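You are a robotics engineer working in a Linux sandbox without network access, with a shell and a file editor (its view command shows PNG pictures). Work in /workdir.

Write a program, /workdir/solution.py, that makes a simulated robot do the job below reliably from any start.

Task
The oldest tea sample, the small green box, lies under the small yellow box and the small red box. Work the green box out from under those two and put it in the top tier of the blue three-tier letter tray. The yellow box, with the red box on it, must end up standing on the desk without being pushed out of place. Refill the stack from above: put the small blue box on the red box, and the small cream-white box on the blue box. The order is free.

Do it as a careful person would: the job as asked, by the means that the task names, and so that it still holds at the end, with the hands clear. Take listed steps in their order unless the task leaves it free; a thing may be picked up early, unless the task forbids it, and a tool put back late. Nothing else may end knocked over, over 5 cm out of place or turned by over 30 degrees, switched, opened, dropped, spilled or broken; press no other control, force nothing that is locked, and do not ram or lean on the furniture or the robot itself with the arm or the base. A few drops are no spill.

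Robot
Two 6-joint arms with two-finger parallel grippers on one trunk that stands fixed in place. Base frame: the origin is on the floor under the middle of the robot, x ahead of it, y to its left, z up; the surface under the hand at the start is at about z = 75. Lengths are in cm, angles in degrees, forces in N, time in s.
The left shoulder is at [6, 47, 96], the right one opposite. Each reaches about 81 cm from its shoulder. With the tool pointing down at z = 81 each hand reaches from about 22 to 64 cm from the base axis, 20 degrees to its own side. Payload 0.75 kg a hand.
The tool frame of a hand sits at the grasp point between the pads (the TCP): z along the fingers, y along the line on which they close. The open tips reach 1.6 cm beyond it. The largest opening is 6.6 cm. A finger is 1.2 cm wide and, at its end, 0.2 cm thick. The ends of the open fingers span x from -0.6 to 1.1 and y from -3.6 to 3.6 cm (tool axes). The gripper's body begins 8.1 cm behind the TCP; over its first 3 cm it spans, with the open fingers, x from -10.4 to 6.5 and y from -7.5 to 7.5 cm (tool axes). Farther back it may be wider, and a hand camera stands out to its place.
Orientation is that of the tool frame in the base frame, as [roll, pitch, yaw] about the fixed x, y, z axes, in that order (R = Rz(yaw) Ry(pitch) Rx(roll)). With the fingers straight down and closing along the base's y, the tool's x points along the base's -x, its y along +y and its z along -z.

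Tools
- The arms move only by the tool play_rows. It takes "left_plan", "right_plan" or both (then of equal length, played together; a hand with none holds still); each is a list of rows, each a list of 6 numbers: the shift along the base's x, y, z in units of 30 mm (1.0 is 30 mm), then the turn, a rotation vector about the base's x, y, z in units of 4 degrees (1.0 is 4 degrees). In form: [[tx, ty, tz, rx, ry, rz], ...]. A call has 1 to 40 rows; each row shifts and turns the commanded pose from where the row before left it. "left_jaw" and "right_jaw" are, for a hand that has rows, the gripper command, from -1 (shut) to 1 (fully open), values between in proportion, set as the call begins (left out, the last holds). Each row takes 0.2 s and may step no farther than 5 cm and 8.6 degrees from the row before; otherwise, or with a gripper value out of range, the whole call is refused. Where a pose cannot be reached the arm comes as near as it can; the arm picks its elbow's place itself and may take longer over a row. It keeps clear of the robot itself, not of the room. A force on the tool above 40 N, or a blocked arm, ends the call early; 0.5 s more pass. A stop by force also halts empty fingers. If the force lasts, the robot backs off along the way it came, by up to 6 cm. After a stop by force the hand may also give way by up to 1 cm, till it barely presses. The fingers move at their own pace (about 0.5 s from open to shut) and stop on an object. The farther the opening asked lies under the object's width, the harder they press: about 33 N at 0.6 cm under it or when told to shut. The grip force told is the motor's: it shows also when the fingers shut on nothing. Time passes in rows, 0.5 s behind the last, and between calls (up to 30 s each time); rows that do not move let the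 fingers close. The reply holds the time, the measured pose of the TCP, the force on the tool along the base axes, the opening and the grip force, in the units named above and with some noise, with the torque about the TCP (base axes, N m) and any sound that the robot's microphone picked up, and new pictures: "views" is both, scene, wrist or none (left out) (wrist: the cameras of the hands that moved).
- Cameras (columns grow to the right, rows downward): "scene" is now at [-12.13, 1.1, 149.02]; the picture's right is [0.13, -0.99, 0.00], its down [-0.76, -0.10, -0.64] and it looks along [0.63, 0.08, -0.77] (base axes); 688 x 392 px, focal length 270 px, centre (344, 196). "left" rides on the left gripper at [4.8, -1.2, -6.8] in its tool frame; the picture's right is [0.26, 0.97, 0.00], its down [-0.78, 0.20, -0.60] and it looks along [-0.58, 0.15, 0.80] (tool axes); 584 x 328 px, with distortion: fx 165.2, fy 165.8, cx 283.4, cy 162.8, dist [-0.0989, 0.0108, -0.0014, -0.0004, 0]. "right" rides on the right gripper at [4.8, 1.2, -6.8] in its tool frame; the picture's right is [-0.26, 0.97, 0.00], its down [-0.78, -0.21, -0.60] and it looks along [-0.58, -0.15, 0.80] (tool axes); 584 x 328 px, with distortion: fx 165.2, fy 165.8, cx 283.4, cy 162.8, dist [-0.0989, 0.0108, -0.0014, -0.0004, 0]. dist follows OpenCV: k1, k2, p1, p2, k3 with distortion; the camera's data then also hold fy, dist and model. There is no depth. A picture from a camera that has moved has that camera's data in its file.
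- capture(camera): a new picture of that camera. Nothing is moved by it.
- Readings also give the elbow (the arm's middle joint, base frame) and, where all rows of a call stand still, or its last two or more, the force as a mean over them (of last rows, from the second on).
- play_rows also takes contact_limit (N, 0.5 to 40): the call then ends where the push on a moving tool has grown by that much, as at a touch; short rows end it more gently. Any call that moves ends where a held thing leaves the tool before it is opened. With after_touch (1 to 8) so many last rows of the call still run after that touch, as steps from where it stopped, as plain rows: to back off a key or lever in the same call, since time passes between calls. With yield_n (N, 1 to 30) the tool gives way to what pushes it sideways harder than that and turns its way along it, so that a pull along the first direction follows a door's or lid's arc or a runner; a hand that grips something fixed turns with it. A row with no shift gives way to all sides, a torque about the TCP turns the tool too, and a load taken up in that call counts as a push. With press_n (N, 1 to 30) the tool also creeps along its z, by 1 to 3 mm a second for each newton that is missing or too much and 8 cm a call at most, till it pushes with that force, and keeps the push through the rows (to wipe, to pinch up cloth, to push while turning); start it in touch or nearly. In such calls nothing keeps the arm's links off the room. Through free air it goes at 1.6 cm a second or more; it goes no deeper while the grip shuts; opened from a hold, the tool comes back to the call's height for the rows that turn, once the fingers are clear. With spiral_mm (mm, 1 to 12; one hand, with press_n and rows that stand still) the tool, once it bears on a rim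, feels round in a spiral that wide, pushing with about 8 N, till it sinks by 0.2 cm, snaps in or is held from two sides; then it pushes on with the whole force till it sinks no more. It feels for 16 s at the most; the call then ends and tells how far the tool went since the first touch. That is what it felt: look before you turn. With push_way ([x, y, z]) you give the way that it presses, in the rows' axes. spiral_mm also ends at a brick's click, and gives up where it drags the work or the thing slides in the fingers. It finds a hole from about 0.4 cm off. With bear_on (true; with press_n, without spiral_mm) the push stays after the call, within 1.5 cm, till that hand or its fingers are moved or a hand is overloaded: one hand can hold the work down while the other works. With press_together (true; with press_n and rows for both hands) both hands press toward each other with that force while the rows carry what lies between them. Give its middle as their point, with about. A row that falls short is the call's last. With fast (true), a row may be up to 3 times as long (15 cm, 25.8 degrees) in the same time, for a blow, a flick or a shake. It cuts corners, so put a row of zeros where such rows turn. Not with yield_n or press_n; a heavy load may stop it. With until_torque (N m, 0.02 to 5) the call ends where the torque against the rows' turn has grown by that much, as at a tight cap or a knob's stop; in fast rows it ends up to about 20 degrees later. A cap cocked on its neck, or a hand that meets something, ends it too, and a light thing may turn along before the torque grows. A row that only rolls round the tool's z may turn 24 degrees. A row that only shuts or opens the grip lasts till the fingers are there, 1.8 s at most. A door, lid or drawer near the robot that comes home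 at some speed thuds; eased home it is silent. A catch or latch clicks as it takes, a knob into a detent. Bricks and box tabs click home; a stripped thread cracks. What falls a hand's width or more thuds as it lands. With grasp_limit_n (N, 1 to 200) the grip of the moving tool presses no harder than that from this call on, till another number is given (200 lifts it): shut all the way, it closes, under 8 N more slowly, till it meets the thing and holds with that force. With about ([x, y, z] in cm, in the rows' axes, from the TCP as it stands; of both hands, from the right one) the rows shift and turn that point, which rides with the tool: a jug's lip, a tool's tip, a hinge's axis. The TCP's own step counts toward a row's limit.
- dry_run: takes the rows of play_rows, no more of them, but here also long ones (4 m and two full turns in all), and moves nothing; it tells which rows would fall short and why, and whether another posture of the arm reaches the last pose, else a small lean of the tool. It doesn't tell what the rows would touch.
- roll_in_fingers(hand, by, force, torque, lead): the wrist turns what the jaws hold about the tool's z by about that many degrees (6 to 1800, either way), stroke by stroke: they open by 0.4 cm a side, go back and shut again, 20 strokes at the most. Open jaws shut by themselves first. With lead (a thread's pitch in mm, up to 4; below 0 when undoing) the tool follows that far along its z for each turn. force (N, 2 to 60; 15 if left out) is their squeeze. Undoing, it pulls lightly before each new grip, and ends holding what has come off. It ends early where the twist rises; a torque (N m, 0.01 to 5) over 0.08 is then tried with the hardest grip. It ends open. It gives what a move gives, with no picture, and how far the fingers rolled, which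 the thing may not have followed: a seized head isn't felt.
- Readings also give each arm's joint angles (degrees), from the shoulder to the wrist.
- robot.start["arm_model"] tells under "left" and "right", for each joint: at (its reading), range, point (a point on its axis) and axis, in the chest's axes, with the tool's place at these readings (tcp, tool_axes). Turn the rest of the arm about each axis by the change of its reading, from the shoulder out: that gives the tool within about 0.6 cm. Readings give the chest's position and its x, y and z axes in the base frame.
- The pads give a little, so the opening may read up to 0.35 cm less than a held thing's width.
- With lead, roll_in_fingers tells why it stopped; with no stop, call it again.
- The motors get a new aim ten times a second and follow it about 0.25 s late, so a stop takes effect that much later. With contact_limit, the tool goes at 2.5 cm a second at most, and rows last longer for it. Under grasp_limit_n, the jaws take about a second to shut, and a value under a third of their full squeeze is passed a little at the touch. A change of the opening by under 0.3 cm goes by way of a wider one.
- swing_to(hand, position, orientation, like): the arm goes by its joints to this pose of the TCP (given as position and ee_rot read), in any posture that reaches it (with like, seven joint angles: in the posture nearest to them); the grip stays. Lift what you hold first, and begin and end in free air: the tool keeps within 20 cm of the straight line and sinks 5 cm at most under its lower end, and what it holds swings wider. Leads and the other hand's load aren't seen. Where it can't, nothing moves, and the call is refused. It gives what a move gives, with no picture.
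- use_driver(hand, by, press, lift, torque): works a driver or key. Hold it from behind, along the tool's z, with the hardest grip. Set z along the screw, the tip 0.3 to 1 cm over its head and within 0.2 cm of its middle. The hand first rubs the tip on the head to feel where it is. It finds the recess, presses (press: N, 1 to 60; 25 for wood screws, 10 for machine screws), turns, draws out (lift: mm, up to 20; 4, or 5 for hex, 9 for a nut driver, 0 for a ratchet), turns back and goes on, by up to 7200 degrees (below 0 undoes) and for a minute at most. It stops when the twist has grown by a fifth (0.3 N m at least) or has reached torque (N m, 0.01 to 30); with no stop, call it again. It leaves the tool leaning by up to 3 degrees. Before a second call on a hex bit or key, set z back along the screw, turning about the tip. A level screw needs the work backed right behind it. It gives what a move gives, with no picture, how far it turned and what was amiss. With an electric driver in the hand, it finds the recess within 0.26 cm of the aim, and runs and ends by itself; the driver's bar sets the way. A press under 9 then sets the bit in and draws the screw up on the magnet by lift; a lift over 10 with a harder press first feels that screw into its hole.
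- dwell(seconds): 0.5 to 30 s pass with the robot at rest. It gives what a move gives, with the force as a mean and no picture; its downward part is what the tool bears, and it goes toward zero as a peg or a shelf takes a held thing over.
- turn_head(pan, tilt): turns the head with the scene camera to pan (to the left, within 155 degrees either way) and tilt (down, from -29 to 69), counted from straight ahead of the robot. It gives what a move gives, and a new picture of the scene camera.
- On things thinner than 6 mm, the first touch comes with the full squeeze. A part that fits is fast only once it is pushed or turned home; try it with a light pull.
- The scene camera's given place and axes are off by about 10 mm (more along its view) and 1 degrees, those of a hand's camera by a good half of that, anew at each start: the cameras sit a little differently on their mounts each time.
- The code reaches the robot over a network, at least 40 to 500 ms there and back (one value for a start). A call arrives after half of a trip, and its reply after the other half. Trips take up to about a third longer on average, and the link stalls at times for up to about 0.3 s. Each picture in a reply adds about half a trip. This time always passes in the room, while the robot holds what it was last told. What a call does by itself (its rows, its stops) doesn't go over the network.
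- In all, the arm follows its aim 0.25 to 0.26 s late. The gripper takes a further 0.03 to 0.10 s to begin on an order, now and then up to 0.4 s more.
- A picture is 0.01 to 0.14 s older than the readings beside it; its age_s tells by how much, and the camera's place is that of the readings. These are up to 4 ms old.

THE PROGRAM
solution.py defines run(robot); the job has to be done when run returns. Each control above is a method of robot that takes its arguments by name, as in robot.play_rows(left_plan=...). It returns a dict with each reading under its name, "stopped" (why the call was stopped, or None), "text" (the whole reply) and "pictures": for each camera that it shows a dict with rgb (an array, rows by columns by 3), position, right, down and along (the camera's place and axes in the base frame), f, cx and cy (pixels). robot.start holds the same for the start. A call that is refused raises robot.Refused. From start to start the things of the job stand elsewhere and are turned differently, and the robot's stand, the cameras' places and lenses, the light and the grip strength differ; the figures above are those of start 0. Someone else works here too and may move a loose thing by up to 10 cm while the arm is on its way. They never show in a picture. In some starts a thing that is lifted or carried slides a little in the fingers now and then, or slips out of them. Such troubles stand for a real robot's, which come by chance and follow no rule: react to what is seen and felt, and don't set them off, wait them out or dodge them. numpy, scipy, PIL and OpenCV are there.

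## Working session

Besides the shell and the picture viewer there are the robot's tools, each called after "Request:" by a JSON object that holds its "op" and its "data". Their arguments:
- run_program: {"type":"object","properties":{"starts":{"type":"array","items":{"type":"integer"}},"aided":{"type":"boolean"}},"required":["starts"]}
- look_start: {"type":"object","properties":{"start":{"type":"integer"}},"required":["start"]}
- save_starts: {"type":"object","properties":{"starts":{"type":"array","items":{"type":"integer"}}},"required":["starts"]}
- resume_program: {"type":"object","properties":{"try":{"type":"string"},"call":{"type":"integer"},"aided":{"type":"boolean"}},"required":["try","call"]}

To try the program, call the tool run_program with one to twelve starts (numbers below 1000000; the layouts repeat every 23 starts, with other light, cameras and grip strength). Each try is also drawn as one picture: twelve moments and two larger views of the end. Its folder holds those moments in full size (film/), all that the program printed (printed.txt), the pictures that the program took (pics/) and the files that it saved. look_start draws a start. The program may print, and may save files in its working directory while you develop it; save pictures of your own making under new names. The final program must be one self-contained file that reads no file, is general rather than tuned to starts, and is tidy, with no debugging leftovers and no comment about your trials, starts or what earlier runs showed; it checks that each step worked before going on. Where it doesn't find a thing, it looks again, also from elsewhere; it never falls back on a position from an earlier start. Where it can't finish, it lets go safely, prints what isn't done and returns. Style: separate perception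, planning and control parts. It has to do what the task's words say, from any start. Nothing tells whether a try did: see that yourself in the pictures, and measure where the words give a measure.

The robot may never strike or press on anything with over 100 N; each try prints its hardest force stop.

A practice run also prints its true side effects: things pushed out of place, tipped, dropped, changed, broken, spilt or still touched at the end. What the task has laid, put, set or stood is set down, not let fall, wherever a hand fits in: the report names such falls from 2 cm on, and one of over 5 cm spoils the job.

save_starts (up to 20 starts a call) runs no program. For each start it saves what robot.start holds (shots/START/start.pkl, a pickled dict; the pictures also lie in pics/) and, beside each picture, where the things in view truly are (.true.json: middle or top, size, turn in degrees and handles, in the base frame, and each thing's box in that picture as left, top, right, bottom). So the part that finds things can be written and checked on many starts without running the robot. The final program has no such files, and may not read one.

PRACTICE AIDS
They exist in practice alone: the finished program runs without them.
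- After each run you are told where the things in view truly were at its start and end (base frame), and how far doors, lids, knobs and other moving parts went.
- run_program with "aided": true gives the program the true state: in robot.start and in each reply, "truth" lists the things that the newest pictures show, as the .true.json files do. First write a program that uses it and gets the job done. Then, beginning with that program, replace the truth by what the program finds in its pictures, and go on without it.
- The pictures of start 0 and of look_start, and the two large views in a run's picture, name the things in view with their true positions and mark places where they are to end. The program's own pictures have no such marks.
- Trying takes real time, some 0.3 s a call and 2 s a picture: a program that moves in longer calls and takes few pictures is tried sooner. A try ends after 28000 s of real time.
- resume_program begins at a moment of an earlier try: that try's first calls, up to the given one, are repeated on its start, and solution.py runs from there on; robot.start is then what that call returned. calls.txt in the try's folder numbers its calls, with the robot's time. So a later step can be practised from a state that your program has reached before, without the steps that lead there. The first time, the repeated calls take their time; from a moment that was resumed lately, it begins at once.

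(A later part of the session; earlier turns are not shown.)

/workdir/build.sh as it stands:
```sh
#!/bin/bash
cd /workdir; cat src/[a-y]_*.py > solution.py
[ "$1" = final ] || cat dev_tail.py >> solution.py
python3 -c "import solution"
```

```bash
cd /workdir && cat src/c_planning.py src/d_control.py
```

```text
# ======================================================================================
# Planning
# ======================================================================================

SHOULDER = {"left": np.array([6.0, 47.0, 96.0]), "right": np.array([6.0, -47.0, 96.0])}
UPPER_ARM, FOREARM, HAND_LENGTH = 30.6, 30.0, 20.0
FOREARM_RADIUS = 3.0
LONGEST_REACH = 59.6        # from shoulder to wrist
LOWEST_ELBOW = 101.3        # the shoulder's joint ends there
TOO_DEAR = 9.0              # a plan that costs more is not carried out


def tool(position, azimuth, tilt):
    """A hand's pose: fingers down, then swung forward by tilt towards the azimuth."""
    return frame(position, rot([0, 0, azimuth]) @ rot([0, 180 - tilt, 0]))


def hand_points(opening):
    """Points on a hand's surface, in the tool frame."""
    depths = np.linspace(FINGER[0, 0], TIP, 13)
    x0, x1, y0, y1 = (np.interp(depths, FINGER[:, 0], column) for column in FINGER.T[1:])
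    fingers = [np.c_[x, side * (opening / 2 + y), depths]
               for side in (-1, 1) for x in (x0, (x0 + x1) / 2, x1) for y in (y0, y1)]
    return np.vstack(fingers + [apply(part.pose, shell(part.parts[0][1])) for part in HOUSINGS])


SHOVING_GAP = 2.5
HAND_POINTS, SHOVING_POINTS = hand_points(OPEN), hand_points(SHOVING_GAP)


def clearance(poses, points, obstacles):
    """For each pose, the least distance between the points that ride on it and the obstacles."""
    poses = np.asarray(poses)
    placed = points @ np.swapaxes(poses[..., :3, :3], -1, -2) + poses[..., None, :3, 3]
    return np.min([thing.distance(placed).min(-1) for thing in obstacles], axis=0)


def room_cost(room, wanted=2.5, least=0.6):
    """Nothing where there is ample room, more as it gets tight, and steeply more below the least."""
    return np.maximum(wanted - room, 0) ** 2 + 40 * np.maximum(least - room, 0)


class Limb:
    """An arm as the planner knows it: its reach, and how its hand lies off its readings."""

    def __init__(self, side):
        self.side = side
        self.error = np.zeros(6)    # a shift in the base frame, a turn in the tool frame

    def as_read(self, poses):
        """The readings at which the hand would truly have these poses."""
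        poses = np.array(poses)
        poses[..., :3, 3] -= self.error[:3]
        poses[..., :3, :3] = poses[..., :3, :3] @ rot(-self.error[3:])
        return poses

    def linkage(self, reads):
        """For these readings: the level axis on which shoulder and elbow turn, the elbow, the wrist."""
        shoulder = SHOULDER[self.side]
        out = reads[..., :3, 3] - HAND_LENGTH * reads[..., :3, 2] - shoulder
        span = np.linalg.norm(out, axis=-1, keepdims=True)
        axis = unit(np.cross(UP, out))
        along = np.minimum((span ** 2 + UPPER_ARM ** 2 - FOREARM ** 2) / (2 * span), UPPER_ARM)
        elbow = (along * out + np.sqrt(UPPER_ARM ** 2 - along ** 2) * np.cross(out, axis)) / span
        return axis, shoulder + elbow, shoulder + out

    def posture(self, poses):
        """For each pose: the reach to spare (cm; negative also near a joint's stop) and the bend
        of the wrist (degrees; a nearly straight wrist is ill controlled)."""
        reads = self.as_read(poses)
        axis, elbow, wrist = self.linkage(reads)
        span = np.linalg.norm(wrist - SHOULDER[self.side], axis=1)
        forearm = unit(wrist - elbow)
        turn = np.stack([np.cross(axis, forearm), axis, forearm], 1) @ reads[:, :3, :3]
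        bend = np.degrees(np.arccos(np.clip(turn[:, 2, 2], -1, 1)))
        roll = np.degrees(np.arctan2(turn[:, 1, 2], turn[:, 0, 2]))
        spin = np.degrees(np.arctan2(turn[:, 2, 1], -turn[:, 2, 0]))
        joints = np.min([118 - bend, 130 - abs(roll), 165 - abs(spin)], axis=0) / 5
        return np.min([LONGEST_REACH - span, span - 22, elbow[:, 2] - LOWEST_ELBOW, joints], axis=0), bend

    def forearm_room(self, poses, obstacles):
        """For each pose, the least distance between the forearm and the obstacles."""
        _, elbow, wrist = self.linkage(self.as_read(poses))
        points = np.linspace(elbow, wrist, 12)
        return np.min([thing.distance(points).min(0) for thing in obstacles], axis=0) - FOREARM_RADIUS

    def cost(self, poses):
        """For each pose, how awkward it is for the arm."""
        spare, bend = self.posture(poses)
        return (0.5 * room_cost(spare, 1.8, 0) + (np.maximum(5 - spare, 0) / 5) ** 2
                + (np.maximum(30 - bend, 0) / 15) ** 2)

    def sweep(self, start, end, dip, pace):
        """Poses from start to end, turning the way round that keeps the wrist off its stop.

        Halfway, the fingers point lower by the dip."""
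        yaws = []
        for pose in (start, end):
            out = pose[:3, 3] - HAND_LENGTH * pose[:3, 2] - SHOULDER[self.side]
            azimuth = np.degrees(np.arctan2(out[1], out[0]))
            yaws.append(azimuth + wrap(heading(pose) - azimuth))
        turn = yaws[1] - yaws[0]
        step = difference(start, stepped(end, [0, 0, 0, 0, 0, -turn]))
        angle = np.hypot(np.linalg.norm(step[3:]) + np.pi * dip, turn) + np.linalg.norm(step[3:]) / 2
        count = int(max(np.linalg.norm(step[:3]), angle / 2) / pace) + 1
        return [stepped(stepped(start, step * share), [0, 0, 0, 0, 0, turn * share])
                @ frame(rotation=rot([0, dip * np.sin(np.pi * share), 0]))
                for share in np.arange(1, count + 1) / count]

    def route(self, start, goal, points, obstacles, pace):
        """Poses from start to goal: up or back, across and down, no farther out than clear passage
        needs. They keep off a straight wrist, through which the arm would come out twisted."""
        best = np.inf, None
        rises = (0, 3, 6, 10, 15)
        for way in sorted(itertools.product((0, 6), rises, rises, (0, 15, 30)), key=sum):
            if best[0] < 0.03 * sum(way):
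                break
            first, last = offset(start, way[0], 0, way[1]), offset(goal, 0, 0, way[2])
            across = self.sweep(first, last, way[3], pace)
            spare, bend = self.posture([first] * any(way[:2]) + across)
            cost = 0.03 * sum(way) + 4 * max(0, -spare.min()) + (max(0, 24 - bend.min()) / 6) ** 2
            if cost < best[0]:
                cost += room_cost(min(clearance([first] + across, points, obstacles).min(),
                                      self.forearm_room(across, obstacles).min()), 3.5)
            if cost < best[0] and not (way[0] and self.scrapes(start, first, points, obstacles)):
                best = cost, between(start, first, pace) + across + between(last, goal, pace)
        return best[1]

    @staticmethod
    def scrapes(start, end, points, obstacles):
        """Whether the straight way leads the hand closer to anything that it is close to."""
        path = [start] + between(start, end, 1.0)
        rooms = np.array([clearance(path, points, [thing]) for thing in obstacles])
        return (rooms.min(1) < np.minimum(rooms[:, 0] - 0.05, 2)).any()


@dataclass
class Goal:
    """Where a box may be set down: its poses on a base (None for the desk), and their costs."""
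    base: str
    poses: np.ndarray
    hovers: np.ndarray      # the box's pose just before each set-down
    costs: np.ndarray

    def origin(self, world):
        return world[self.base].pose if self.base else np.eye(4)


def on_box(base):
    """On top of a box, in line with it as far as the arm allows."""
    turns = np.array([0, -8, 8, -16, 16, -24, 24])
    poses = np.array([level((0, 0, 2 * BOX[2]), flip + turn) for flip in (0, 180) for turn in turns])
    return Goal(base, poses, frame(3.5 * UP) @ poses, np.tile(np.abs(turns) / 8, 2))


def in_tray():
    """On the floor of the top tier. Far out, the box may touch down with its far edge first."""
    options = []
    for yaw, pitch in itertools.product(range(0, 360, 10), (0, 4, 8, 12)):
        flat = level((0, 0, TOP_FLOOR + BOX[2]), yaw)
        pose = flat @ tipped(pitch)
        corners = np.vstack([tea_box("green", either).corners()[:, :2] for either in (flat, pose)])
        for place in itertools.product(range(-7, 8), range(-10, 11), [0]):
            room = (TIER[:2] - 0.4 - np.abs(corners + place[:2])).min()
            if room > 1.2:
                options.append((shifted(pose, place), shifted(flat, place + (TOP_RIM - TOP_FLOOR + 2) * UP),
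                                room_cost(room) + (pitch / 10) ** 2))
    return Goal("tray", *map(np.array, zip(*options)))


def on_desk(world, colour, keep_free):
    """On a free part of the desk, from which the box is easily taken up again.

    One that has swung in the fingers may touch down on an edge, and settle from there."""
    middle = np.array([37.0, world["tray"].place[1] - 10, DESK + BOX[2]])
    ways = itertools.product(range(-10, 11, 2), range(-4, 21, 2), (-20, 0, 20, 160, 180, 200))
    poses = np.array([level(middle + (x, y, 0), yaw) for x, y, yaw in ways])
    room = clearance(poses, BOX_POINTS, world.obstacles(colour) + keep_free)
    costs = room_cost(room, 6.0, 2.5) / 4 + np.linalg.norm(poses[:, :3, 3] - middle, axis=1) / 20
    pitches = (0, -12, 12, -24, 24, -36, 36)
    poses = np.vstack([poses @ tipped(pitch) for pitch in pitches])
    return Goal(None, poses, frame(3.5 * UP) @ poses, np.hstack([costs + abs(pitch) / 6 for pitch in pitches]))


def plan_set_down(limb, grip, goal, world, colour):
    """The cheapest of the goal's poses for a box with that pose in the hand: its cost and index."""
    hands, hovers = (goal.origin(world) @ poses @ inverse(grip) for poses in (goal.poses, goal.hovers))
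    bounds = goal.costs + np.maximum(limb.cost(hands), limb.cost(hovers))
    obstacles = [DESKTOP] + world.obstacles(colour, None if goal.base == "tray" else goal.base)
    order = np.argsort(bounds)[:1200]
    best = np.inf, None
    for chunk in (order[first:first + 60] for first in range(0, len(order), 60)):
        if bounds[chunk[0]] > min(best[0] - 0.15, TOO_DEAR) and best[1] is not None:
            break
        costs = bounds[chunk] + room_cost(clearance(hands[chunk], HAND_POINTS, obstacles), wanted=2.2)
        if costs.min() < best[0]:
            best = costs.min(), chunk[costs.argmin()]
    return best


@dataclass
class Grasp:
    """A way to take a box by its long sides, from one end (flip 0) or from the other (180)."""
    flip: float
    tilt: float
    back: float     # of the TCP from the box's middle, towards the hand
    up: float
    lean: float     # of the way in

    def pose(self, box, distance=0.0):
        """The hand's pose that far out on its way in."""
        out = distance * rot([0, -self.lean, 0])[:, 2]
        return box.pose @ level((0, 0, 0), self.flip) @ tool(out + (-self.back, 0, self.up), 0, self.tilt)

    def grip(self):
        """The box's pose in the hand."""
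        return inverse(tool((-self.back, 0, self.up), 0, self.tilt))

    def entry(self, top=BOX[2]):
        """How far out the fingertips stand just clear of that height over the box's middle."""
        lowest = apply(inverse(self.grip()), HAND_POINTS)[:, 2].min()
        return (top + 0.8 - lowest) / np.cos(np.radians(self.lean))


def plan_grasp(limbs, world, colour, goal, failed=()):
    """The cheapest way to take a box so that it can be set down at the goal: cost, limb, grasp.

    Grasps that are turned like one of the failed poses of a hand cost more."""
    box, obstacles = world[colour], world.obstacles(colour)
    options = []
    for flip, tilt, lever, up in itertools.product((0, 180), range(-20, 51, 10), (-1.4, -0.7, 0, 0.8, 1.6), (0.7, 1.4)):
        grasp = Grasp(flip, tilt, lever + PINCH[2] * np.sin(np.radians(tilt)), up, tilt / 2)
        path = [grasp.pose(box, distance) for distance in (0, 3, 7)]
        own = (room_cost(clearance(path, HAND_POINTS, obstacles).min(), least=0.9) + ((tilt - 35) / 40) ** 2
               + 0.5 * lever ** 2 + 0.3 * (up - 0.7)
               + sum(np.linalg.norm(difference(pose, path[0])[3:]) < 15 for pose in failed))
        options += [(own + limb.cost(path).max() + room_cost(limb.forearm_room(path, obstacles).min()), limb, grasp)
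                    for limb in limbs]
    best, set_downs = (TOO_DEAR, None, None), {}
    for cost, limb, grasp in sorted(options, key=lambda option: option[0]):
        if cost > best[0] - 0.1:
            break
        key = limb.side, grasp.tilt, grasp.back, grasp.up
        if key not in set_downs:
            set_downs[key] = plan_set_down(limb, grasp.grip(), goal, world, colour)[0]
        if cost + set_downs[key] < best[0]:
            best = cost + set_downs[key], limb, grasp
    return best


def plan_shove(limbs, world, colour, goal, lane=()):
    """How to slide a box that is hemmed in, or in a lane that must be free, to where it can be taken.

    Returns the limb, the hand's pose with its tips on the box, and the shift; None if there is no way."""
    box, obstacles = world[colour], world.obstacles(colour)
    shifts = np.array([length * rot([0, 0, azimuth])[:, 0]
                       for length in (3, 4.5, 6, 8, 10, 13) for azimuth in range(0, 360, 15)])
    paths = np.array([[shifted(box.pose, share * shift) for share in np.linspace(0, 1, 8)] for shift in shifts])
    rooms = clearance(paths, BOX_POINTS, obstacles)
    costs = 0.3 * np.linalg.norm(shifts, axis=1) + 0.1 * np.maximum(7 - rooms[:, -1], 0) ** 2
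    costs[rooms.min(1) < min(rooms[0, 0] - 0.1, 1.5)] = np.inf
    costs[paths[:, -1, 1, 3] < min(world["tray"].place[1] - TIER[1], box.place[1] - 0.1)] = np.inf
    if len(lane):
        costs += [room_cost(box.at(pose).distance(lane).min(), 3.0, 2.0) for pose in paths[:, -1]]
    for index in np.argsort(costs)[:12]:
        shift = shifts[index]
        if costs[index] > 2 * TOO_DEAR or goal and plan_grasp(limbs, world.having(box.at(paths[index, -1])), colour, goal)[0] > 5:
            continue
        options = []
        for limb, azimuth, tilt in itertools.product(limbs, range(0, 360, 15), (0, 15, 30)):
            hand = tool(box.place + BOX[2] * UP - unit(shift), azimuth, tilt) @ frame((0, 0, -TIP))
            path = [shifted(hand, way) for way in (5 * UP, 0, shift / 2, shift)]
            room = min(clearance(path, SHOVING_POINTS, obstacles).min(), limb.forearm_room(path, obstacles).min())
            options.append((room_cost(room) + limb.cost(path).max() + (tilt / 30) ** 2
                            + abs(hand[:3, 1] @ unit(shift)), limb, hand))
        cost, limb, hand = min(options, key=lambda option: option[0])
        if cost < TOO_DEAR:
            return limb, hand, shift
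    return None


def plan_vantages(limb, pose, nearest, points, obstacles, merit):
    """Three poses about the given one, at least so far behind it, from which a hand may look; the best first."""
    ways = np.array(list(itertools.product(nearest + np.arange(0, 19, 3), (-10, -6, 0, 6, 10), (0, 3))))
    poses = np.array([offset(pose, *way) for way in ways])
    room = np.minimum(clearance(poses, points, obstacles), limb.forearm_room(poses, obstacles))
    costs = (limb.cost(poses) + room_cost(room, 2.5, 1.0) + 0.1 * np.linalg.norm(ways, axis=1)
             + 0.2 * np.maximum(-10 - poses[:, 1, 3], 0) - [merit(pose) for pose in poses])
    for _ in range(3):
        best = costs.argmin()
        yield poses[best]
        costs += 3 * (np.linalg.norm(ways - ways[best], axis=1) < 5)


# ======================================================================================
# Control
# ======================================================================================

ROW = np.repeat([3.0, 4.0], 3)      # what 1.0 in a row stands for
STILL = [0.0] * 6
SOFTNESS = np.array([0.39, 0.2])    # degrees by which shoulder and elbow trail their aim for each N m
SQUEEZE = 15.0                      # N; the fingers' full force can crush a box


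class Trouble(Exception):
    """A step did not work out."""


class Slipped(Trouble):
    """What a hand held has left it."""

    def __init__(self, arm):
        super().__init__(f"the {arm.held.colour} box slipped out of the {arm.side} hand")
        self.arm = arm


class Arm(Limb):
    """One arm. Its poses are true ones, as far as its camera has told them from its readings."""

    def __init__(self, robot, side):
        super().__init__(side)
        self.robot = robot
        self.partner = None
        self.note(robot.start)
        self.view = View(robot.start["pictures"][side])     # its camera's latest picture
        self.mount = inverse(self.read) @ self.view.stated
        self.calibrated = False
        self.doubt = spread(0.7, 3.0)
        self.load = []      # the box in the fingers and any that stands on it, in the tool frame

    def note(self, reply):
        turn = Rotation.from_euler("xyz", reply[self.side + "_ee_rot"], degrees=True)
        self.read = frame(reply[self.side + "_position"], turn.as_matrix())
        self.opening = reply[self.side + "_width"]
        self.twisted = reply[self.side + "_joint angles"][5] < -10      # the wrist is bent the wrong way
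        self.force = np.array(reply.get(self.side + "_mean force", reply[self.side + "_wrist_force"]))

    @property
    def pose(self):
        return frame(self.read[:3, 3] + self.error[:3], self.read[:3, :3] @ rot(self.error[3:]))

    @property
    def held(self):
        return self.load[0] if self.load else None

    @property
    def gripping(self):
        return 2 * BOX[1] - 0.7 < self.opening < 2 * BOX[1] + 0.25

    @property
    def bite(self):
        """How far the fingertips reach in over the sides of the held box."""
        return -self.held.distance(TIP * UP)

    def holding_at(self, pose):
        """The hand's pose that gives the held box this pose."""
        return pose @ inverse(self.held.pose)

    def parts(self):
        return hand_parts(self.pose, self.opening) + [box.moved(self.pose) for box in self.load]

    def points(self):
        """Points on the hand and its load, also where that would be if it slid down on the way."""
        return np.vstack([HAND_POINTS] + [apply(box.pose, BOX_POINTS - slide * UP)
                                          for box in self.load for slide in (0, 2)])

    def miss(self, target):
        """How far the hand is from the target: distance and angle."""
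        step = difference(self.pose, target)
        return np.linalg.norm(step[:3]), np.linalg.norm(step[3:])

    # ---- its camera

    def snap(self):
        self.view = View(self.send([STILL] * 2, views="wrist")["pictures"][self.side])

    def camera(self):
        return Guess(self.pose @ self.mount, self.doubt, self.pose[:3, 3])

    def correct(self, motion, doubt):
        """Takes in what a picture has told of the hand's true pose."""
        pose = motion @ self.pose
        self.error = np.r_[pose[:3, 3] - self.read[:3, 3], rotvec(self.read[:3, :3].T @ pose[:3, :3])]
        self.doubt = np.maximum(doubt, spread(0.1, 0.4))

    # ---- friction: shoulder and elbow stay put till their aim leads them by enough

    def angles(self, read):
        axis, elbow, wrist = self.linkage(read)
        links = np.array([elbow - SHOULDER[self.side], wrist - elbow])
        upper, fore = np.degrees(np.arctan2(links @ np.cross(axis, UP), links[:, 2]))
        return np.array([upper, fore - upper])

    def lead(self):
        """How far the aims of shoulder and elbow now lead them, as their torques tell."""
        axis, elbow, wrist = self.linkage(self.read)
        return -SOFTNESS * (np.cross(wrist - [SHOULDER[self.side], elbow], self.force) @ axis) / 100

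    def lead_needed(self, read, turn):
        """The lead at which shoulder and elbow turn on that way."""
        reach = np.linalg.norm((self.linkage(read)[2] - SHOULDER[self.side])[:2])
        return SOFTNESS * np.where(turn > 0, (0.6 + 0.03 * reach, 1.4), (-0.8 - 0.06 * reach, -1.9))

    def aim(self, read, lead):
        """The command that leads the joints by so much; never one that would stretch the arm straight."""
        axis, elbow, _ = self.linkage(read)
        shoulder, elbow = (twist(np.r_[0, 0, 0, angle * axis], pivot)
                           for angle, pivot in zip(lead, (SHOULDER[self.side], elbow)))
        aim = shoulder @ elbow @ read
        out = self.linkage(aim)[2] - SHOULDER[self.side]
        return shifted(aim, unit(out) * min(0, LONGEST_REACH + 0.4 - np.linalg.norm(out)))

    # ---- moving

    def order(self, control, **arguments):
        """Gives the robot an order, and takes in its reply."""
        try:
            reply = control(**arguments)
        except self.robot.Refused as refusal:
            raise Trouble(f"the {self.side} arm refused a move: {refusal}") from None
        for arm in (self, self.partner):
            arm.note(reply)
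        for arm in (self, self.partner):
            if arm.load and not arm.gripping:
                raise Slipped(arm)
        return reply

    def send(self, rows, **options):
        return self.order(self.robot.play_rows, **{self.side + "_plan": rows}, **options)

    def swing(self, pose):
        """Goes to the pose by the joints, into a posture like the one that the arm began with."""
        angles = Rotation.from_matrix(pose[:3, :3]).as_euler("xyz", degrees=True)
        self.doubt = spread(0.7, 3.0)
        self.order(self.robot.swing_to, hand=self.side, position=pose[:3, 3].tolist(), orientation=angles.tolist(),
                   like=list(self.robot.start[self.side + "_joint angles"]))

    def follow(self, aims, **options):
        """Plays the steps between the aims; returns whether they were stopped early."""
        rows = [(difference(*pair) / ROW).tolist() for pair in itertools.pairwise(aims)] + [STILL] * 2
        for first in range(0, len(rows), 40):
            reply = self.send(rows[first:first + 40], **options)
            if reply["stopped"] or "out of reach" in reply["text"]:
                self.send([STILL] * 3)
                return True
        return False

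    def play(self, poses):
        """Moves through the poses, counting from where the hand is and making up for friction.

        Returns whether it was stopped early."""
        path, lead = [self.read] + list(self.as_read(poses)), self.lead()
        aims = [self.aim(self.read, lead)]
        for before, after in itertools.pairwise(path):
            turn = self.angles(after) - self.angles(before)
            last, lead = lead, np.where(np.abs(turn) > 0.06, self.lead_needed(after, turn), lead)
            if np.abs(lead - last).max() > 0.4:
                aims.append(self.aim(before, lead))
            aims.append(self.aim(after, lead))
            step = difference(before, after)
            growth = spread(0.02, 0.07) * (np.linalg.norm(step[:3]) + np.linalg.norm(step[3:]) / 2)
            self.doubt = np.minimum(self.doubt + growth, spread(0.7, 3.0))
        return self.follow(aims)

    def move(self, target, pace=2.0, within=0.3, tries=3):
        """Moves straight to the target and makes up what the soft joints leave short."""
        stops = 0
        for _ in range(tries):
            stops += self.play(between(self.pose, target, pace))
            distance, angle = self.miss(target)
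            if stops > 1 or (distance < within and angle < 6 * within):
                return

    def feel_to(self, target, within=0.25):
        """Moves to the target in stages so short that the soft joints can't press hard on anything.

        Returns False where something holds the hand back."""
        stages = between(self.pose, target, 1.9)
        for stage in stages:
            self.move(stage, pace=0.6, within=within if stage is stages[-1] else 0.45, tries=2)
            if self.miss(stage)[0] > 0.75:
                return False
        return True

    def touch_down(self, target):
        """Sinks a little past the target, till something bears the hand, and stops pressing on it.

        Returns whether anything does."""
        for depth in (0.4, 0.9, 1.4):
            self.move(shifted(target, -depth * UP), pace=0.4, tries=1)
            short = self.pose[2, 3] - target[2, 3] + depth
            if short > 0.25:
                self.follow([self.read, shifted(self.read, short * UP)])
                return True
        return False

    def slide(self, shift, force):
        """Sinks onto the level surface just below, and moves over it while pressing down on it."""
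        path = [self.read] * 9 + between(self.read, shifted(self.read, shift), 0.4)
        self.follow(path, press_n=force, push_way=[0, 0, -1])

    def set_jaw(self, opening):
        self.send([STILL] * 6, grasp_limit_n=SQUEEZE, **{self.side + "_jaw": 2 * opening / OPEN - 1})
```

```bash
cd /workdir && cat dev_tail.py dev_fault.py ed.py t_re2.py shows.py show.py; tail -3 solution.py; grep -n FAULT_LIST solution.py
```

```text
# ---- development logging
import pickle, time, traceback
np.set_printoptions(precision=2, suppress=True, linewidth=220)
LOG = []; CALLS = []
import builtins
def print(*a):
    with open('trace.txt', 'a') as f: builtins.print(*a, file=f)
    if not str(a[0]).startswith(('  ', 'LOOK', '>')): builtins.print(*a)
def _desc(P):
    return '(%.2f %.2f %.2f az%.1f t%.1f)' % (*P[:3, 3], heading(P), np.degrees(np.arcsin(-P[2, 0])))
class _Robot:
    def __init__(s, robot):
        s.robot, s.start, s.Refused, s.n, s.last = robot, robot.start, robot.Refused, 0, robot.start
    def __getattr__(s, name):
        def call(**kw):
            s.n += 1; s.last = getattr(s.robot, name)(**kw)
            for k, v in s.last.items():
                if v and (k in ('stopped', 'heard') or 'out of reach' in k): print('  !! #%d' % s.n, k[:12], str(v)[:170])
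            CALLS.append((name, kw, {k: v for k, v in s.last.items() if k not in ('pictures',)}))
            return s.last
        return call
_why = ['']
_play = Arm.play
def _play2(self, poses):
    try:
        return _play(self, poses)
    finally:
        r = self.robot.last; d = difference(poses[-1], self.pose)
        print('  #%d t%.0f %s n%d to %s miss %s %s F%s w%.2f %s %s' % (self.robot.n, r['time_s'], self.side[0], len(poses), _desc(poses[-1]), d[:3], d[3:].round(1), self.force.round(0), self.opening, "", _why[0])); _why[0] = ''
Arm.play = _play2
_jaw = Arm.set_jaw
def _jaw2(self, opening):
    p = self.pose; _jaw(self, opening)
    print('  #%d jaw %s %.1f -> w%.2f moved %s F%s' % (self.robot.n, self.side[0], opening, self.opening, difference(p, self.pose), self.force.round(0)), self.robot.last[self.side + '_gripper_force'])
Arm.set_jaw = _jaw2
_init = View.__init__
def _init2(self, picture):
    _init(self, picture); self.picture = picture
View.__init__ = _init2
_observe = World.observe
def _observe2(self, view, camera, blockers=(), sought=()):
    import copy
    before = copy.deepcopy(self); t0 = time.process_time()
    out = _observe(self, view, camera, blockers, sought)
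    LOG.append(dict(picture=view.picture, camera=camera, blockers=blockers, sought=sought, before=before, after=copy.deepcopy(self), motion=out[1], seen=list(out[0]), depth=view.free_depth.astype('f2'), n=_JOB[0].robot.n,
                    held=[b.moved(out[1] @ a.pose) for a in _JOB[0].arms for b in a.load if np.allclose(a.pose[:3, 3], camera.pivot)], hand=[(a.pose, a.mount, a.opening) for a in _JOB[0].arms if np.allclose(a.pose[:3, 3], camera.pivot)]))
    print('LOOK %d #%d' % (len(LOG) - 1, _JOB[0].robot.n), difference(frame(camera.pivot), out[1] @ frame(camera.pivot)), ' '.join('%s[s%.2f n%d %.1f %.1f %.0f]' % (g[0], out[0][g[0]].support, out[0][g[0]].seen, *self[g[0]].place[:2], heading(self[g[0]].pose)) for g in self.groups if g[0] in out[0]), 'cpu %.1f' % (time.process_time() - t0))
    return out
World.observe = _observe2
_singly = World.fit_singly
def _singly2(self, view, camera, colours, hands):
    _singly(self, view, camera, colours, hands)
    if 'yellow' in colours: builtins.print('pair', *[(self[c].place - _JOB[0].home[:3, 3])[:2] for c in colours])
    print('   singly', *[(c, self[c].place[:2], round(heading(self[c].pose))) for c in colours])
World.fit_singly = _singly2
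_refit = refit_load
def refit_load(view, mount, boxes):
    out = _refit(view, mount, boxes)
    print('   held', boxes[0].colour, None if out is boxes else difference(boxes[0].pose, out[0].pose))
    return out
def _trace(cls, name):
    f = getattr(cls, name)
    def g(self, *a, **k):
        print('>', name, *[x.side if isinstance(x, Arm) else x if isinstance(x, (str, Grasp)) else '' for x in a])
        try:
            return f(self, *a, **k)
        except Trouble as t:
            if not hasattr(t, 'told'): print('> TROUBLE', name, t); t.told = 1
            raise
    setattr(cls, name, g)
for _n in [n for n, f in vars(Job).items() if callable(f) and n not in ('__init__', 'hands', 'look', 'overlook', 'travel', 'park', 'sight', 'next_step', 'obstacles', 'stands_right', 'face_front', 'attempt', 'goal_of', 'aside', 'release', 'line_up', 'looks_at', 'let_go') and not isinstance(f, staticmethod)]:
    _trace(Job, _n)
_JOB = []
_jinit = Job.__init__
def _jinit2(self, robot):
    _JOB[:] = [self]; _jinit(self, robot)
Job.__init__ = _jinit2
_run = run
def _plain(x):
    if isinstance(x, World): return ('World', {k: _plain(v) for k, v in x.things.items()}, x.groups, x.lost)
    if isinstance(x, Thing): return ('Thing', type(x).__name__, x.colour, x.pose, x.parts, x.doubt)
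    if isinstance(x, Guess): return ('Guess', x.pose, x.sigma, x.pivot)
    if isinstance(x, list): return [_plain(v) for v in x]
    return x
def run(robot):
    LOG.clear(); CALLS[:] = [('start', {}, {k: v for k, v in robot.start.items() if k != 'pictures'})]
    try:
        _run(_Robot(robot))
    except Exception:
        print('  ', traceback.format_exc()); print('CRASH', traceback.format_exc().strip().splitlines()[-1])
    finally:
        import gzip
        pickle.dump(CALLS, open('calls.pkl', 'wb'))
        pickle.dump([{k: _plain(v) for k, v in e.items()} for e in LOG], gzip.open('looks.pkl.gz', 'wb', 1))

# ---- development: drops a box on purpose, to test the recovery
FAULTS = FAULT_LIST
_fault = {}
_follow = Arm.follow
def _follow2(self, aims, **options):
    import inspect as _i
    if self.load and _fault and self.held.colour == _fault['colour']:
        names = [f.function for f in _i.stack(0)]
        if _fault['phase'] in names and len(aims) > _fault['least']:
            if _fault['skip'] > 0:
                _fault['skip'] -= 1
            else:
                k = max(1, int(_fault['share'] * (len(aims) - 1))); _fault.clear()
                _follow(self, aims[:k + 1], **options)
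                print('FAULT drop', self.held.colour, 'at', (self.pose @ self.held.pose)[:3, 3])
                self.robot.play_rows(**{self.side + '_plan': [STILL] * 3, self.side + '_jaw': 1})
                self.robot.play_rows(**{self.side + '_plan': [STILL] * 3, self.side + '_jaw': -1})
                self.send([STILL] * 2)
    return _follow(self, aims, **options)
Arm.follow = _follow2
_run3 = run
def run(robot):
    rng = np.random.default_rng(int(robot.start['pictures']['scene']['rgb'].sum()))
    c, p, least, skip = FAULTS[rng.integers(len(FAULTS))]
    _fault.clear(); _fault.update(colour=c, phase=p, least=least, skip=skip, share=rng.uniform(0.1, 1.0))
    _run3(robot)
def sub(path, old, new):
    path={'a':'src/a_geometry.py','b':'src/b_perception.py','c':'src/c_planning.py','d':'src/d_control.py','e':'src/e_task.py','t':'dev_tail.py'}.get(path,path)
    s=open(path).read(); assert s.count(old)==1,(path,old,s.count(old)); open(path,'w').write(s.replace(old,new))
# replay looks with the current code and draw the result: RUN:k,k ...
from show import *
import copy
ims=[]
for a in sys.argv[1:]:
    run,ks=a.split(':'); L=load(run)
    for k in map(int,ks.split(',')):
        e=L[k]; v=viewof(e); W=copy.deepcopy(e['before']); W.fixed=[PLATE]
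        seen,mo,d=W.observe(v,e['camera'],e['blockers'],e['sought'])
        print(run,k,{c:'%.2f/%d'%(m.support,m.seen) for c,m in seen.items()})
        ims.append(overlay(e,W,mo,seen,f'{run[4:]} {k}'))
sheet(ims,'view/s.png',3 if len(ims)>4 else 2)
from show import *
ims=[]
for a in sys.argv[1:]:
    run,ks=a.split(':'); L=load(run)
    for k in map(int,ks.split(',')): ims.append(overlay(L[k],L[k]['after'],L[k]['motion'],L[k]['seen'],f'{run[4:]} {k} #{L[k]["n"]}'))
sheet(ims,'view/s.png',3 if len(ims)>4 else 2)
from lib import *
import gzip,sys
def unplain(x):
    if isinstance(x,list): return [unplain(v) for v in x]
    if isinstance(x,tuple) and x and isinstance(x[0],str):
        if x[0]=='World':
            W=World(); W.things={k:unplain(v) for k,v in x[1].items()}; W.groups=x[2]; W.lost=x[3]; return W
        if x[0]=='Thing': return globals()[x[1]](*x[2:])
        if x[0]=='Guess': return Guess(*x[1:])
    return x
def load(run):
    run=(glob.glob(f'runs/{run}') or glob.glob(f'runs/{run}*'))[0]
    return [{k:unplain(v) for k,v in e.items()} for e in pickle.load(gzip.open(run+'/looks.pkl.gz'))]
def viewof(e):
    v=View(e['picture']); v.free_depth=e['depth'].astype('f4'); return v
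def overlay(e,W,motion,seen,label='',z=1):
    v=viewof(e); C=motion@e['camera'].pose; items=[]
    for th in W.placed():
        p=th.edges(C[:3,3])[0]; p=p[v.shows(C,p,[PLATE]+W.placed())]
        if len(p): items.append((v.project(C,p),(0,255,0) if th.colour in seen else (255,0,255)))
    for th in e['held']: items.append((v.project(C,th.edges(C[:3,3])[0]),(0,255,255)))
    im=draw(e['picture']['rgb'],v,items,None,z)[:328*z,:584*z].copy(); cv2.putText(im,label,(5,320*z),0,0.6,(0,255,0),2); return im
if __name__=='__main__':
    L=load(sys.argv[1]); ks=[int(a) for a in sys.argv[2:]] or range(len(L))
    sheet([overlay(L[k],L[k]['after'],L[k]['motion'],L[k]['seen'],f'{k} #{L[k]["n"]}') for k in ks],'view/s.png',3 if len(ks)>4 else 2)
    c, p, least, skip = FAULTS[rng.integers(len(FAULTS))]
    _fault.clear(); _fault.update(colour=c, phase=p, least=least, skip=skip, share=rng.uniform(0.1, 1.0))
    _run3(robot)
1928:FAULT_LIST = [('green','travel',4,0),('green','travel',4,1),('blue','travel',4,0),('white','travel',4,0),('green','pull',6,1),('yellow','restore',3,0),('yellow','pull',3,0),('blue','transfer',2,0)]
1931:FAULTS = FAULT_LIST
```

```bash
cd /workdir && ./build.sh final && grep -n -A60 'FAULT' runs/020_start64/trace.txt | cut -c1-220 | head -110
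```

```text
137:FAULT drop blue at [33.4   3.99 92.2 ]
138-  #110 t256 r n35 to (31.11 5.51 93.31 az0.2 t19.9) miss [ 1.59 -1.9  -0.42] [-2.3  1.4 36. ] F[ -7. -16.  -2.] w0.00  
139-> TROUBLE put the blue box slipped out of the right hand
140-the blue box slipped out of the right hand
141-> lose_load right
142-> withdraw right
143-  #111 jaw r 6.6 -> w6.60 moved [-0.02  0.02 -0.01  0.    0.    0.  ] F[-3. -8.  0.] 0.1
144-  #112 t260 r n4 to (32.43 3.45 96.38 az36.2 t17.9) miss [ 0.09  0.22 -0.1 ] [-0.1 -0.1 -0.3] F[-1. -3. -9.] w6.60  
145-  #113 t262 r n4 to (32.28 3.49 99.78 az36.0 t18.0) miss [ 0.03 -0.04 -0.14] [0. 0. 0.] F[-1. -2. -9.] w6.60  
146-  #114 t264 r n4 to (32.07 3.27 103.14 az36.0 t18.0) miss [ 0.07 -0.03 -0.26] [-0.4  0.3 -0.1] F[-11. -25. -10.] w6.60  
147-> search 
148-  #115 t269 r n15 to (30.00 -33.00 107.00 az-0.0 t0.0) miss [-0.24  0.02  1.16] [ 0.6 -1.2  0.1] F[10.  7.  5.] w6.60  
149-LOOK 25 #116 [-0.3  -0.12  0.34  0.1   0.13  0.04] tray[s0.93 n149 65.4 2.5 0] white[s0.87 n28 23.7 -13.7 69] yellow[s0.81 n32 32.0 5.4 -1] green[s1.00 n30 61.9 -4.7 30] blue[s0.96 n23 39.6 4.2 33] cpu 0.9
150-  #117 t274 r n11 to (34.00 -9.00 101.00 az-0.0 t-5.0) miss [ 0.21  0.05 -0.93] [-0.9  0.5 -0.4] F[-12. -16.  -7.] w6.60  
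151-LOOK 26 #118 [-0.06  0.01 -0.04  5.34 -0.14 -0.05] tray[s0.89 n58 65.2 2.7 0] white[s1.00 n20 24.1 -13.8 69] yellow[s0.59 n36 31.9 5.3 -3] cpu 1.2
152-  #119 t281 r n13 to (36.00 -16.00 99.00 az50.0 t15.0) miss [-0.32 -0.1   0.33] [0.  1.3 0.4] F[11. 13.  3.] w6.60  
153-LOOK 27 #120 [ 0.03  0.07 -0.02  0.9  -2.51 -0.78] tray[s0.90 n146 65.1 2.8 1] yellow[s0.80 n47 31.9 5.2 -4] cpu 1.1
154-  #121 t288 r n14 to (25.00 3.00 99.00 az-0.0 t45.0) miss [ 0.31  0.03 -0.61] [-1.5 -0.9  0.1] F[ -2. -21.  -3.] w6.60  
155-LOOK 28 #122 [-0.37 -0.13 -0.18  0.86  3.76  0.49] tray[s0.92 n114 65.4 2.8 1] white[s1.00 n21 24.2 -13.7 69] yellow[s0.65 n22 32.1 5.2 -5] blue[s0.58 n14 38.9 3.9 30] cpu 0.9
156-> transfer blue 
157-  #123 t295 r n15 to (30.00 -33.00 107.00 az-0.0 t0.0) miss [-0.25  0.15  0.78] [ 0.5 -0.4 -0.7] F[ 0.  1. -8.] w6.60  
158-  #124 t304 l n32 to (41.99 5.73 87.53 az-149.6 t20.0) miss [-0.19  0.36 -0.84] [ 1.2  1.8 -0. ] F[ 2. -1.  5.] w6.60  
159-> take left blue Grasp(flip=180, tilt=20, back=np.float64(1.873616114660535), up=0.7, lean=10.0)
160-  #125 t305 l n1 to (41.99 5.73 87.53 az-149.6 t20.0) miss [ 0.05 -0.1   0.04] [-0.2  0.2  0.2] F[ 22. -18.  -2.] w6.60  
161-LOOK 29 #126 [-0.1   0.1  -0.21 -3.74 -1.11  1.64] tray[s0.97 n32 65.3 2.6 0] white[s0.78 n35 24.2 -13.6 69] yellow[s0.57 n20 32.2 5.3 -5] cpu 1.2
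162-  #127 t309 l n2 to (41.51 5.45 84.38 az-149.6 t20.0) miss [0.04 0.03 0.1 ] [-0.5 -0.3 -0.3] F[-18.  17.   0.] w6.60  
163-LOOK 30 #128 [ 0.03  0.07  0.14  0.26 -0.06  0.56] tray[s0.95 n19 65.6 2.7 0] white[s0.83 n36 24.4 -13.8 69] cpu 1.2
164-> TROUBLE take the blue box is not seen where it was
165-the blue box is not seen where it was
166-> search 
167-  #129 t319 l n29 to (32.00 31.00 107.00 az-0.0 t0.0) miss [ 0.23 -0.43  0.63] [ 1.6  1.  -0.8] F[ 2. -2. -8.] w6.60  
168-LOOK 31 #130 [-0.02 -0.13  0.38  0.04  0.13  0.13] tray[s0.92 n148 65.7 2.6 0] white[s0.82 n27 24.0 -13.8 69] yellow[s0.85 n33 32.3 5.3 -3] blue[s0.95 n22 39.8 4.2 32] green[s1.00 n29 62.1 -4.6 30] cpu 1.0
169-  #131 t325 r n11 to (34.00 -9.00 101.00 az-0.0 t-5.0) miss [ 0.41 -0.06 -0.58] [-0.7 -0.  -0.1] F[-13. -18.  -8.] w6.60  
170-LOOK 32 #132 [ 0.32  0.04  0.23  0.5  -1.36  0.22] tray[s0.90 n63 65.3 2.4 0] white[s1.00 n10 24.0 -13.7 68] yellow[s0.62 n39 32.0 5.3 -4] green[s1.00 n13 61.7 -4.7 30] cpu 1.0
171-  #133 t332 r n13 to (36.00 -16.00 99.00 az50.0 t15.0) miss [-0.36  0.02  0.22] [0.1 1.  0.3] F[11. 13.  3.] w6.60  
172-LOOK 33 #134 [-0.01  0.09 -0.01  0.79 -2.66 -0.95] tray[s0.91 n144 65.2 2.6 1] yellow[s0.84 n51 32.1 5.2 -5] cpu 1.1
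173-  #135 t338 r n14 to (25.00 3.00 99.00 az-0.0 t45.0) miss [ 0.16  0.11 -0.57] [-1.5 -0.8  0.1] F[ -2. -19.  -3.] w6.60  
174-LOOK 34 #136 [-0.25 -0.08 -0.21  0.61  3.66  0.45] tray[s0.90 n112 65.4 2.5 1] white[s1.00 n21 24.1 -13.6 68] yellow[s0.66 n23 32.2 5.2 -6] cpu 0.8
175-  #137 t344 r n12 to (50.00 -7.00 108.00 az25.0 t45.0) miss [ 0.15  0.42 -0.25] [0.2 1.4 0.1] F[-15. -15.  -7.] w6.60  
176-LOOK 35 #138 [ 0.14 -0.14  0.56  1.26 -2.33 -0.54] tray[s1.00 n108 65.2 2.5 0] green[s1.00 n22 61.7 -4.6 30] cpu 0.3
177-  #139 t350 r n15 to (30.00 -33.00 107.00 az-0.0 t0.0) miss [-0.13 -0.46  1.39] [ 0.1 -1.4 -0.2] F[11.  7.  6.] w6.60  
178-  #140 t354 l n11 to (34.00 8.00 103.00 az-40.0 t15.0) miss [ 0.18  0.09 -0.46] [0.4 0.6 0.2] F[-9. 13. -4.] w6.60  
179-LOOK 36 #141 [-0.52  0.05  0.23 -3.1   1.25 -0.71] tray[s0.99 n138 65.2 2.7 0] white[s1.00 n32 23.9 -13.6 70] blue[s0.87 n24 36.4 0.1 32] green[s1.00 n11 61.6 -4.6 30] cpu 1.0
180-> transfer blue 
181-> shove blue 
182-  #142 t361 l n11 to (32.00 31.00 107.00 az-0.0 t0.0) miss [-0.17 -0.26  0.5 ] [-0.1 -1.2 -0.3] F[12. -8.  4.] w6.60  
183-  #143 t368 r n24 to (36.07 0.65 88.05 az120.0 t15.0) miss [ 0.02 -0.24 -1.41] [-1.2  1.2 -0.2] F[-15. -20.  -1.] w6.60  
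184-  #144 jaw r 2.5 -> w2.53 moved [ 0.03  0.09  0.01 -0.    0.    0.2 ] F[ -9. -12.   1.] 0.0
185-  #145 t373 r n1 to (36.07 0.65 88.05 az120.0 t15.0) miss [ 0.07 -0.01  0.21] [ 0.1 -0.  -0.1] F[18. 22. -1.] w2.53  
186-LOOK 37 #146 [ 0.1   0.07 -0.24  2.87 -2.37  0.46] tray[s0.96 n47 65.0 2.6 0] cpu 0.8
187-> TROUBLE shove the blue box is not seen where it was
188-the blue box is not seen where it was
189-> withdraw right
190-  #147 jaw r 6.6 -> w6.53 moved [-0.05 -0.07 -0.13  0.    0.    0.  ] F[14. 19. -2.] 0.1
191-  #148 t379 r n4 to (36.33 0.40 91.39 az120.4 t16.3) miss [-0.18  0.29  0.07] [0.2 0.  0.3] F[-3. -3. -9.] w6.53  
192-  #149 t381 r n4 to (36.30 0.43 94.96 az120.6 t16.5) miss [-0.06  0.1  -0.07] [-0.1  0.   0.3] F[-3. -3. -9.] w6.53  
193-  #150 t383 r n4 to (36.39 0.27 98.39 az121.0 t16.4) miss [ 0.05 -0.01 -0.34] [-0.2  0.1 -0.3] F[-19. -24.  -8.] w6.53  
194-> search 
195-  #151 t389 r n24 to (30.00 -33.00 107.00 az-0.0 t0.0) miss [0.08 0.02 1.08] [-1.5 -0.2  0.5] F[11.  7.  5.] w6.53  
196-LOOK 38 #152 [-0.3  -0.11  0.23  0.14  0.06  0.01] tray[s0.92 n145 65.4 2.5 0] white[s0.84 n26 23.7 -13.7 69] yellow[s0.85 n33 32.1 5.3 -5] green[s0.97 n29 61.8 -4.7 30] cpu 1.0
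197-  #153 t395 r n11 to (34.00 -9.00 101.00 az-0.0 t-5.0) miss [ 0.31 -0.3  -0.83] [-0.6  0.3 -0.4] F[-14. -17.  -7.] w6.53  
```

```bash
cd /workdir && grep -n -A50 'FAULT' runs/020_start73/trace.txt | cut -c1-220 | head -70
```

```text
86:FAULT drop green at [34.16  6.33 99.98]
87-  !! #69 heard thud
88-  #71 t154 r n16 to (46.60 -9.29 110.40 az20.1 t50.2) miss [-14.75  14.67  -8.71] [0.1 0.  1. ] F[ 3. 12. -2.] w0.00  
89-> TROUBLE put the green box slipped out of the right hand
90-the green box slipped out of the right hand
91-> lose_load right
92-> withdraw right
93-  #72 jaw r 6.6 -> w6.59 moved [ 0.   -0.03  0.   -0.08  0.19  0.1 ] F[ 2. 12. -1.] 0.1
94-  #73 t158 r n4 to (31.57 5.25 105.19 az21.1 t50.0) miss [ 0.23 -0.    0.1 ] [ 0.5 -0.2  0.1] F[ 1.  1. -8.] w6.59  
95-  #74 t160 r n4 to (31.52 5.14 108.79 az21.2 t50.3) miss [ 0.02  0.02 -0.08] [-0.4 -0.1 -0.1] F[ 1.  1. -7.] w6.59  
96-  #75 t162 r n4 to (31.26 5.05 112.21 az21.1 t50.3) miss [-0.04  0.04 -0.11] [ 0.2  0.3 -0.1] F[ -4. -20.  -8.] w6.59  
97-> search 
98-  #76 t167 r n16 to (30.00 -33.00 107.00 az-0.0 t0.0) miss [-0.15 -0.26  0.85] [ 0.3 -0.5 -0.3] F[8. 6. 3.] w6.59  
99-LOOK 15 #77 [ 0.    0.    0.56 -0.6   0.54  0.08] tray[s0.93 n167 65.2 3.1 0] blue[s1.00 n43 46.3 -10.7 135] white[s0.99 n33 31.5 -9.7 94] yellow[s0.74 n32 32.2 5.9 -1] green[s0.85 n23 40.9 7.5 32] cpu 1.3
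100-  #78 t173 r n11 to (34.00 -9.00 101.00 az-0.0 t-5.0) miss [ 0.21 -0.12 -0.68] [-0.5  0.2 -0.2] F[-11. -14.  -6.] w6.59  
101-LOOK 16 #79 [-0.2   0.24  0.88  4.21 -1.12  0.71] tray[s0.84 n75 65.3 2.6 0] blue[s0.95 n37 46.4 -11.2 135] white[s1.00 n36 31.6 -10.1 94] yellow[s0.81 n52 31.9 5.6 1] cpu 1.0
102-  #80 t179 r n13 to (36.00 -16.00 99.00 az50.0 t15.0) miss [-0.27  0.1  -0.08] [-0.4  1.1  0.1] F[10. 13.  2.] w6.59  
103-LOOK 17 #81 [-0.16 -0.18 -0.01  2.64 -1.52 -1.51] tray[s0.90 n137 65.2 2.7 1] blue[s0.89 n30 46.4 -11.2 134] white[s0.80 n26 31.4 -10.1 94] yellow[s0.78 n35 31.7 5.7 2] cpu 1.4
104-  #82 t186 r n14 to (25.00 3.00 99.00 az-0.0 t45.0) miss [-0.04  0.1  -0.24] [-1.5 -0.9  0.2] F[ -1. -19.  -3.] w6.59  
105-LOOK 18 #83 [ 0.2  -0.21 -0.64 -3.02  4.53 -1.25] tray[s0.89 n106 65.0 2.7 1] blue[s1.00 n38 46.3 -11.2 134] white[s1.00 n44 31.5 -10.0 94] green[s0.66 n15 40.3 7.3 40] cpu 1.0
106-> transfer green 
107-  #84 t196 r n15 to (30.00 -33.00 107.00 az-0.0 t0.0) miss [0.26 0.01 0.83] [ 0.8 -0.4 -1.1] F[ 2.  2. -7.] w6.59  
108-  #85 t204 l n31 to (41.83 8.52 87.53 az-140.3 t20.0) miss [-0.34  0.55 -1.1 ] [ 1.1  1.8 -0.3] F[ 4. -2.  5.] w6.59  
109-> take left green Grasp(flip=180, tilt=20, back=np.float64(0.273616114660535), up=0.7, lean=10.0)
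110-  #86 t205 l n1 to (41.83 8.52 87.53 az-140.3 t20.0) miss [ 0.06 -0.11 -0.16] [-0.1  0.3 -0.5] F[ 1.  0. -7.] w6.59  
111-LOOK 19 #87 [-0.06 -0.31  0.06 -9.1   7.41 -0.26] tray[s0.94 n39 65.0 2.8 0] blue[s0.96 n47 46.3 -11.0 134] white[s0.72 n19 31.6 -9.7 94] yellow[s0.67 n32 31.8 5.8 1] cpu 1.4
112-  #88 t210 l n3 to (41.41 8.17 84.38 az-140.3 t20.0) miss [-0.13  0.11  0.12] [-0.3 -0.  -0.2] F[ 4. -3.  6.] w6.59  
113-LOOK 20 #89 [ 0.18 -0.19 -0.21  1.06  0.2   1.12] tray[s1.00 n37 65.4 2.9 1] blue[s1.00 n21 46.9 -11.0 134] cpu 1.4
114-> TROUBLE take the green box is not seen where it was
115-the green box is not seen where it was
116-> search 
117-  #90 t220 l n28 to (32.00 31.00 107.00 az-0.0 t0.0) miss [ 0.38 -0.55  0.95] [ 2.4  0.9 -1. ] F[ 1. -1. -9.] w6.59  
118-LOOK 21 #91 [ 0.04 -0.14  0.58 -0.62  0.54  0.11] tray[s0.93 n167 65.2 3.0 0] blue[s1.00 n43 46.4 -10.8 135] white[s1.00 n33 31.5 -9.8 94] yellow[s0.74 n32 32.2 5.7 -2] green[s0.83 n23 41.0 7.3 32] cpu 1.4
119-  #92 t226 r n11 to (34.00 -9.00 101.00 az-0.0 t-5.0) miss [ 0.21  0.2  -0.78] [-0.5  0.4  0.3] F[-11. -15.  -6.] w6.59  
120-LOOK 22 #93 [-0.04  0.27  0.62  2.67 -1.53  0.01] tray[s0.83 n71 65.3 2.4 0] blue[s0.95 n36 46.4 -11.3 135] white[s1.00 n36 31.6 -10.2 94] yellow[s0.72 n49 31.9 5.5 1] cpu 1.4
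121-  #94 t233 r n13 to (36.00 -16.00 99.00 az50.0 t15.0) miss [-0.37 -0.15  0.28] [-0.3  0.9 -0. ] F[10. 12.  2.] w6.59  
122-LOOK 23 #95 [-0.04 -0.18  0.14  2.58 -1.46 -1.35] tray[s0.88 n138 65.2 2.6 1] blue[s0.86 n28 46.5 -11.4 134] white[s0.80 n26 31.5 -10.2 95] yellow[s0.82 n37 31.7 5.6 2] cpu 1.5
123-  #96 t240 r n14 to (25.00 3.00 99.00 az-0.0 t45.0) miss [ 0.14  0.13 -0.43] [-1.2 -0.7  0.5] F[ -1. -19.  -2.] w6.59  
124-LOOK 24 #97 [ 0.03 -0.23 -0.82 -3.08  4.26 -1.09] tray[s0.91 n111 65.1 2.8 1] blue[s1.00 n41 46.3 -11.2 134] white[s1.00 n43 31.5 -10.2 94] green[s0.79 n25 44.6 4.2 23] cpu 1.1
125-> transfer green 
126-  #98 t250 r n15 to (30.00 -33.00 107.00 az-0.0 t0.0) miss [ 0.02 -0.11  0.76] [ 0.3 -0.4 -0.9] F[ 2.  2. -7.] w6.59  
127-  #99 t258 l n29 to (43.78 3.87 87.42 az-157.2 t-10.0) miss [-0.21  0.31 -1.01] [1.5 2.  0.7] F[-12.  17.   1.] w6.59  
128-> take left green Grasp(flip=180, tilt=-10, back=np.float64(-0.13891854213354426), up=1.4, lean=-5.0)
129-  #100 t259 l n1 to (43.78 3.87 87.42 az-157.2 t-10.0) miss [ 0.03 -0.19  0.17] [ 0.1 -0.1 -0.3] F[ 18. -25.  -2.] w6.59  
130-LOOK 25 #101 [-0.02  0.38 -0.61  0.98  0.41  0.04] tray[s0.85 n41 65.5 2.3 1] blue[s1.00 n22 46.9 -11.2 135] white[s0.83 n24 32.0 -10.1 94] yellow[s0.59 n18 32.5 5.6 1] cpu 1.3
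131-  #102 t263 l n2 to (44.04 3.97 84.24 az-157.2 t-10.0) miss [-0.12  0.02  0.17] [-0.3 -0.2 -0.2] F[ 3. -5.  6.] w6.59  
132-LOOK 26 #103 [ 0.06 -0.14 -0.15  0.01 -0.28  0.34] tray[s0.89 n27 65.5 2.5 0] blue[s1.00 n20 46.8 -11.2 135] white[s0.80 n24 32.2 -10.1 94] cpu 1.2
133-> TROUBLE take the green box is not seen where it was
134-the green box is not seen where it was
135-> search 
136-  #104 t273 l n30 to (32.00 31.00 107.00 az-0.0 t0.0) miss [ 0.56 -0.55  1.18] [2.4 1.  0.3] F[13. -9.  5.] w6.59  
```

```bash
cd /workdir && ls runs/020_start64 && python3 shows.py 020_start64:25,28,29,36 020_start73:15,18
```

```text
calls.pkl
calls.txt
film
film.png
looks.pkl.gz
pics
printed.txt
solution.py
trace.txt
```

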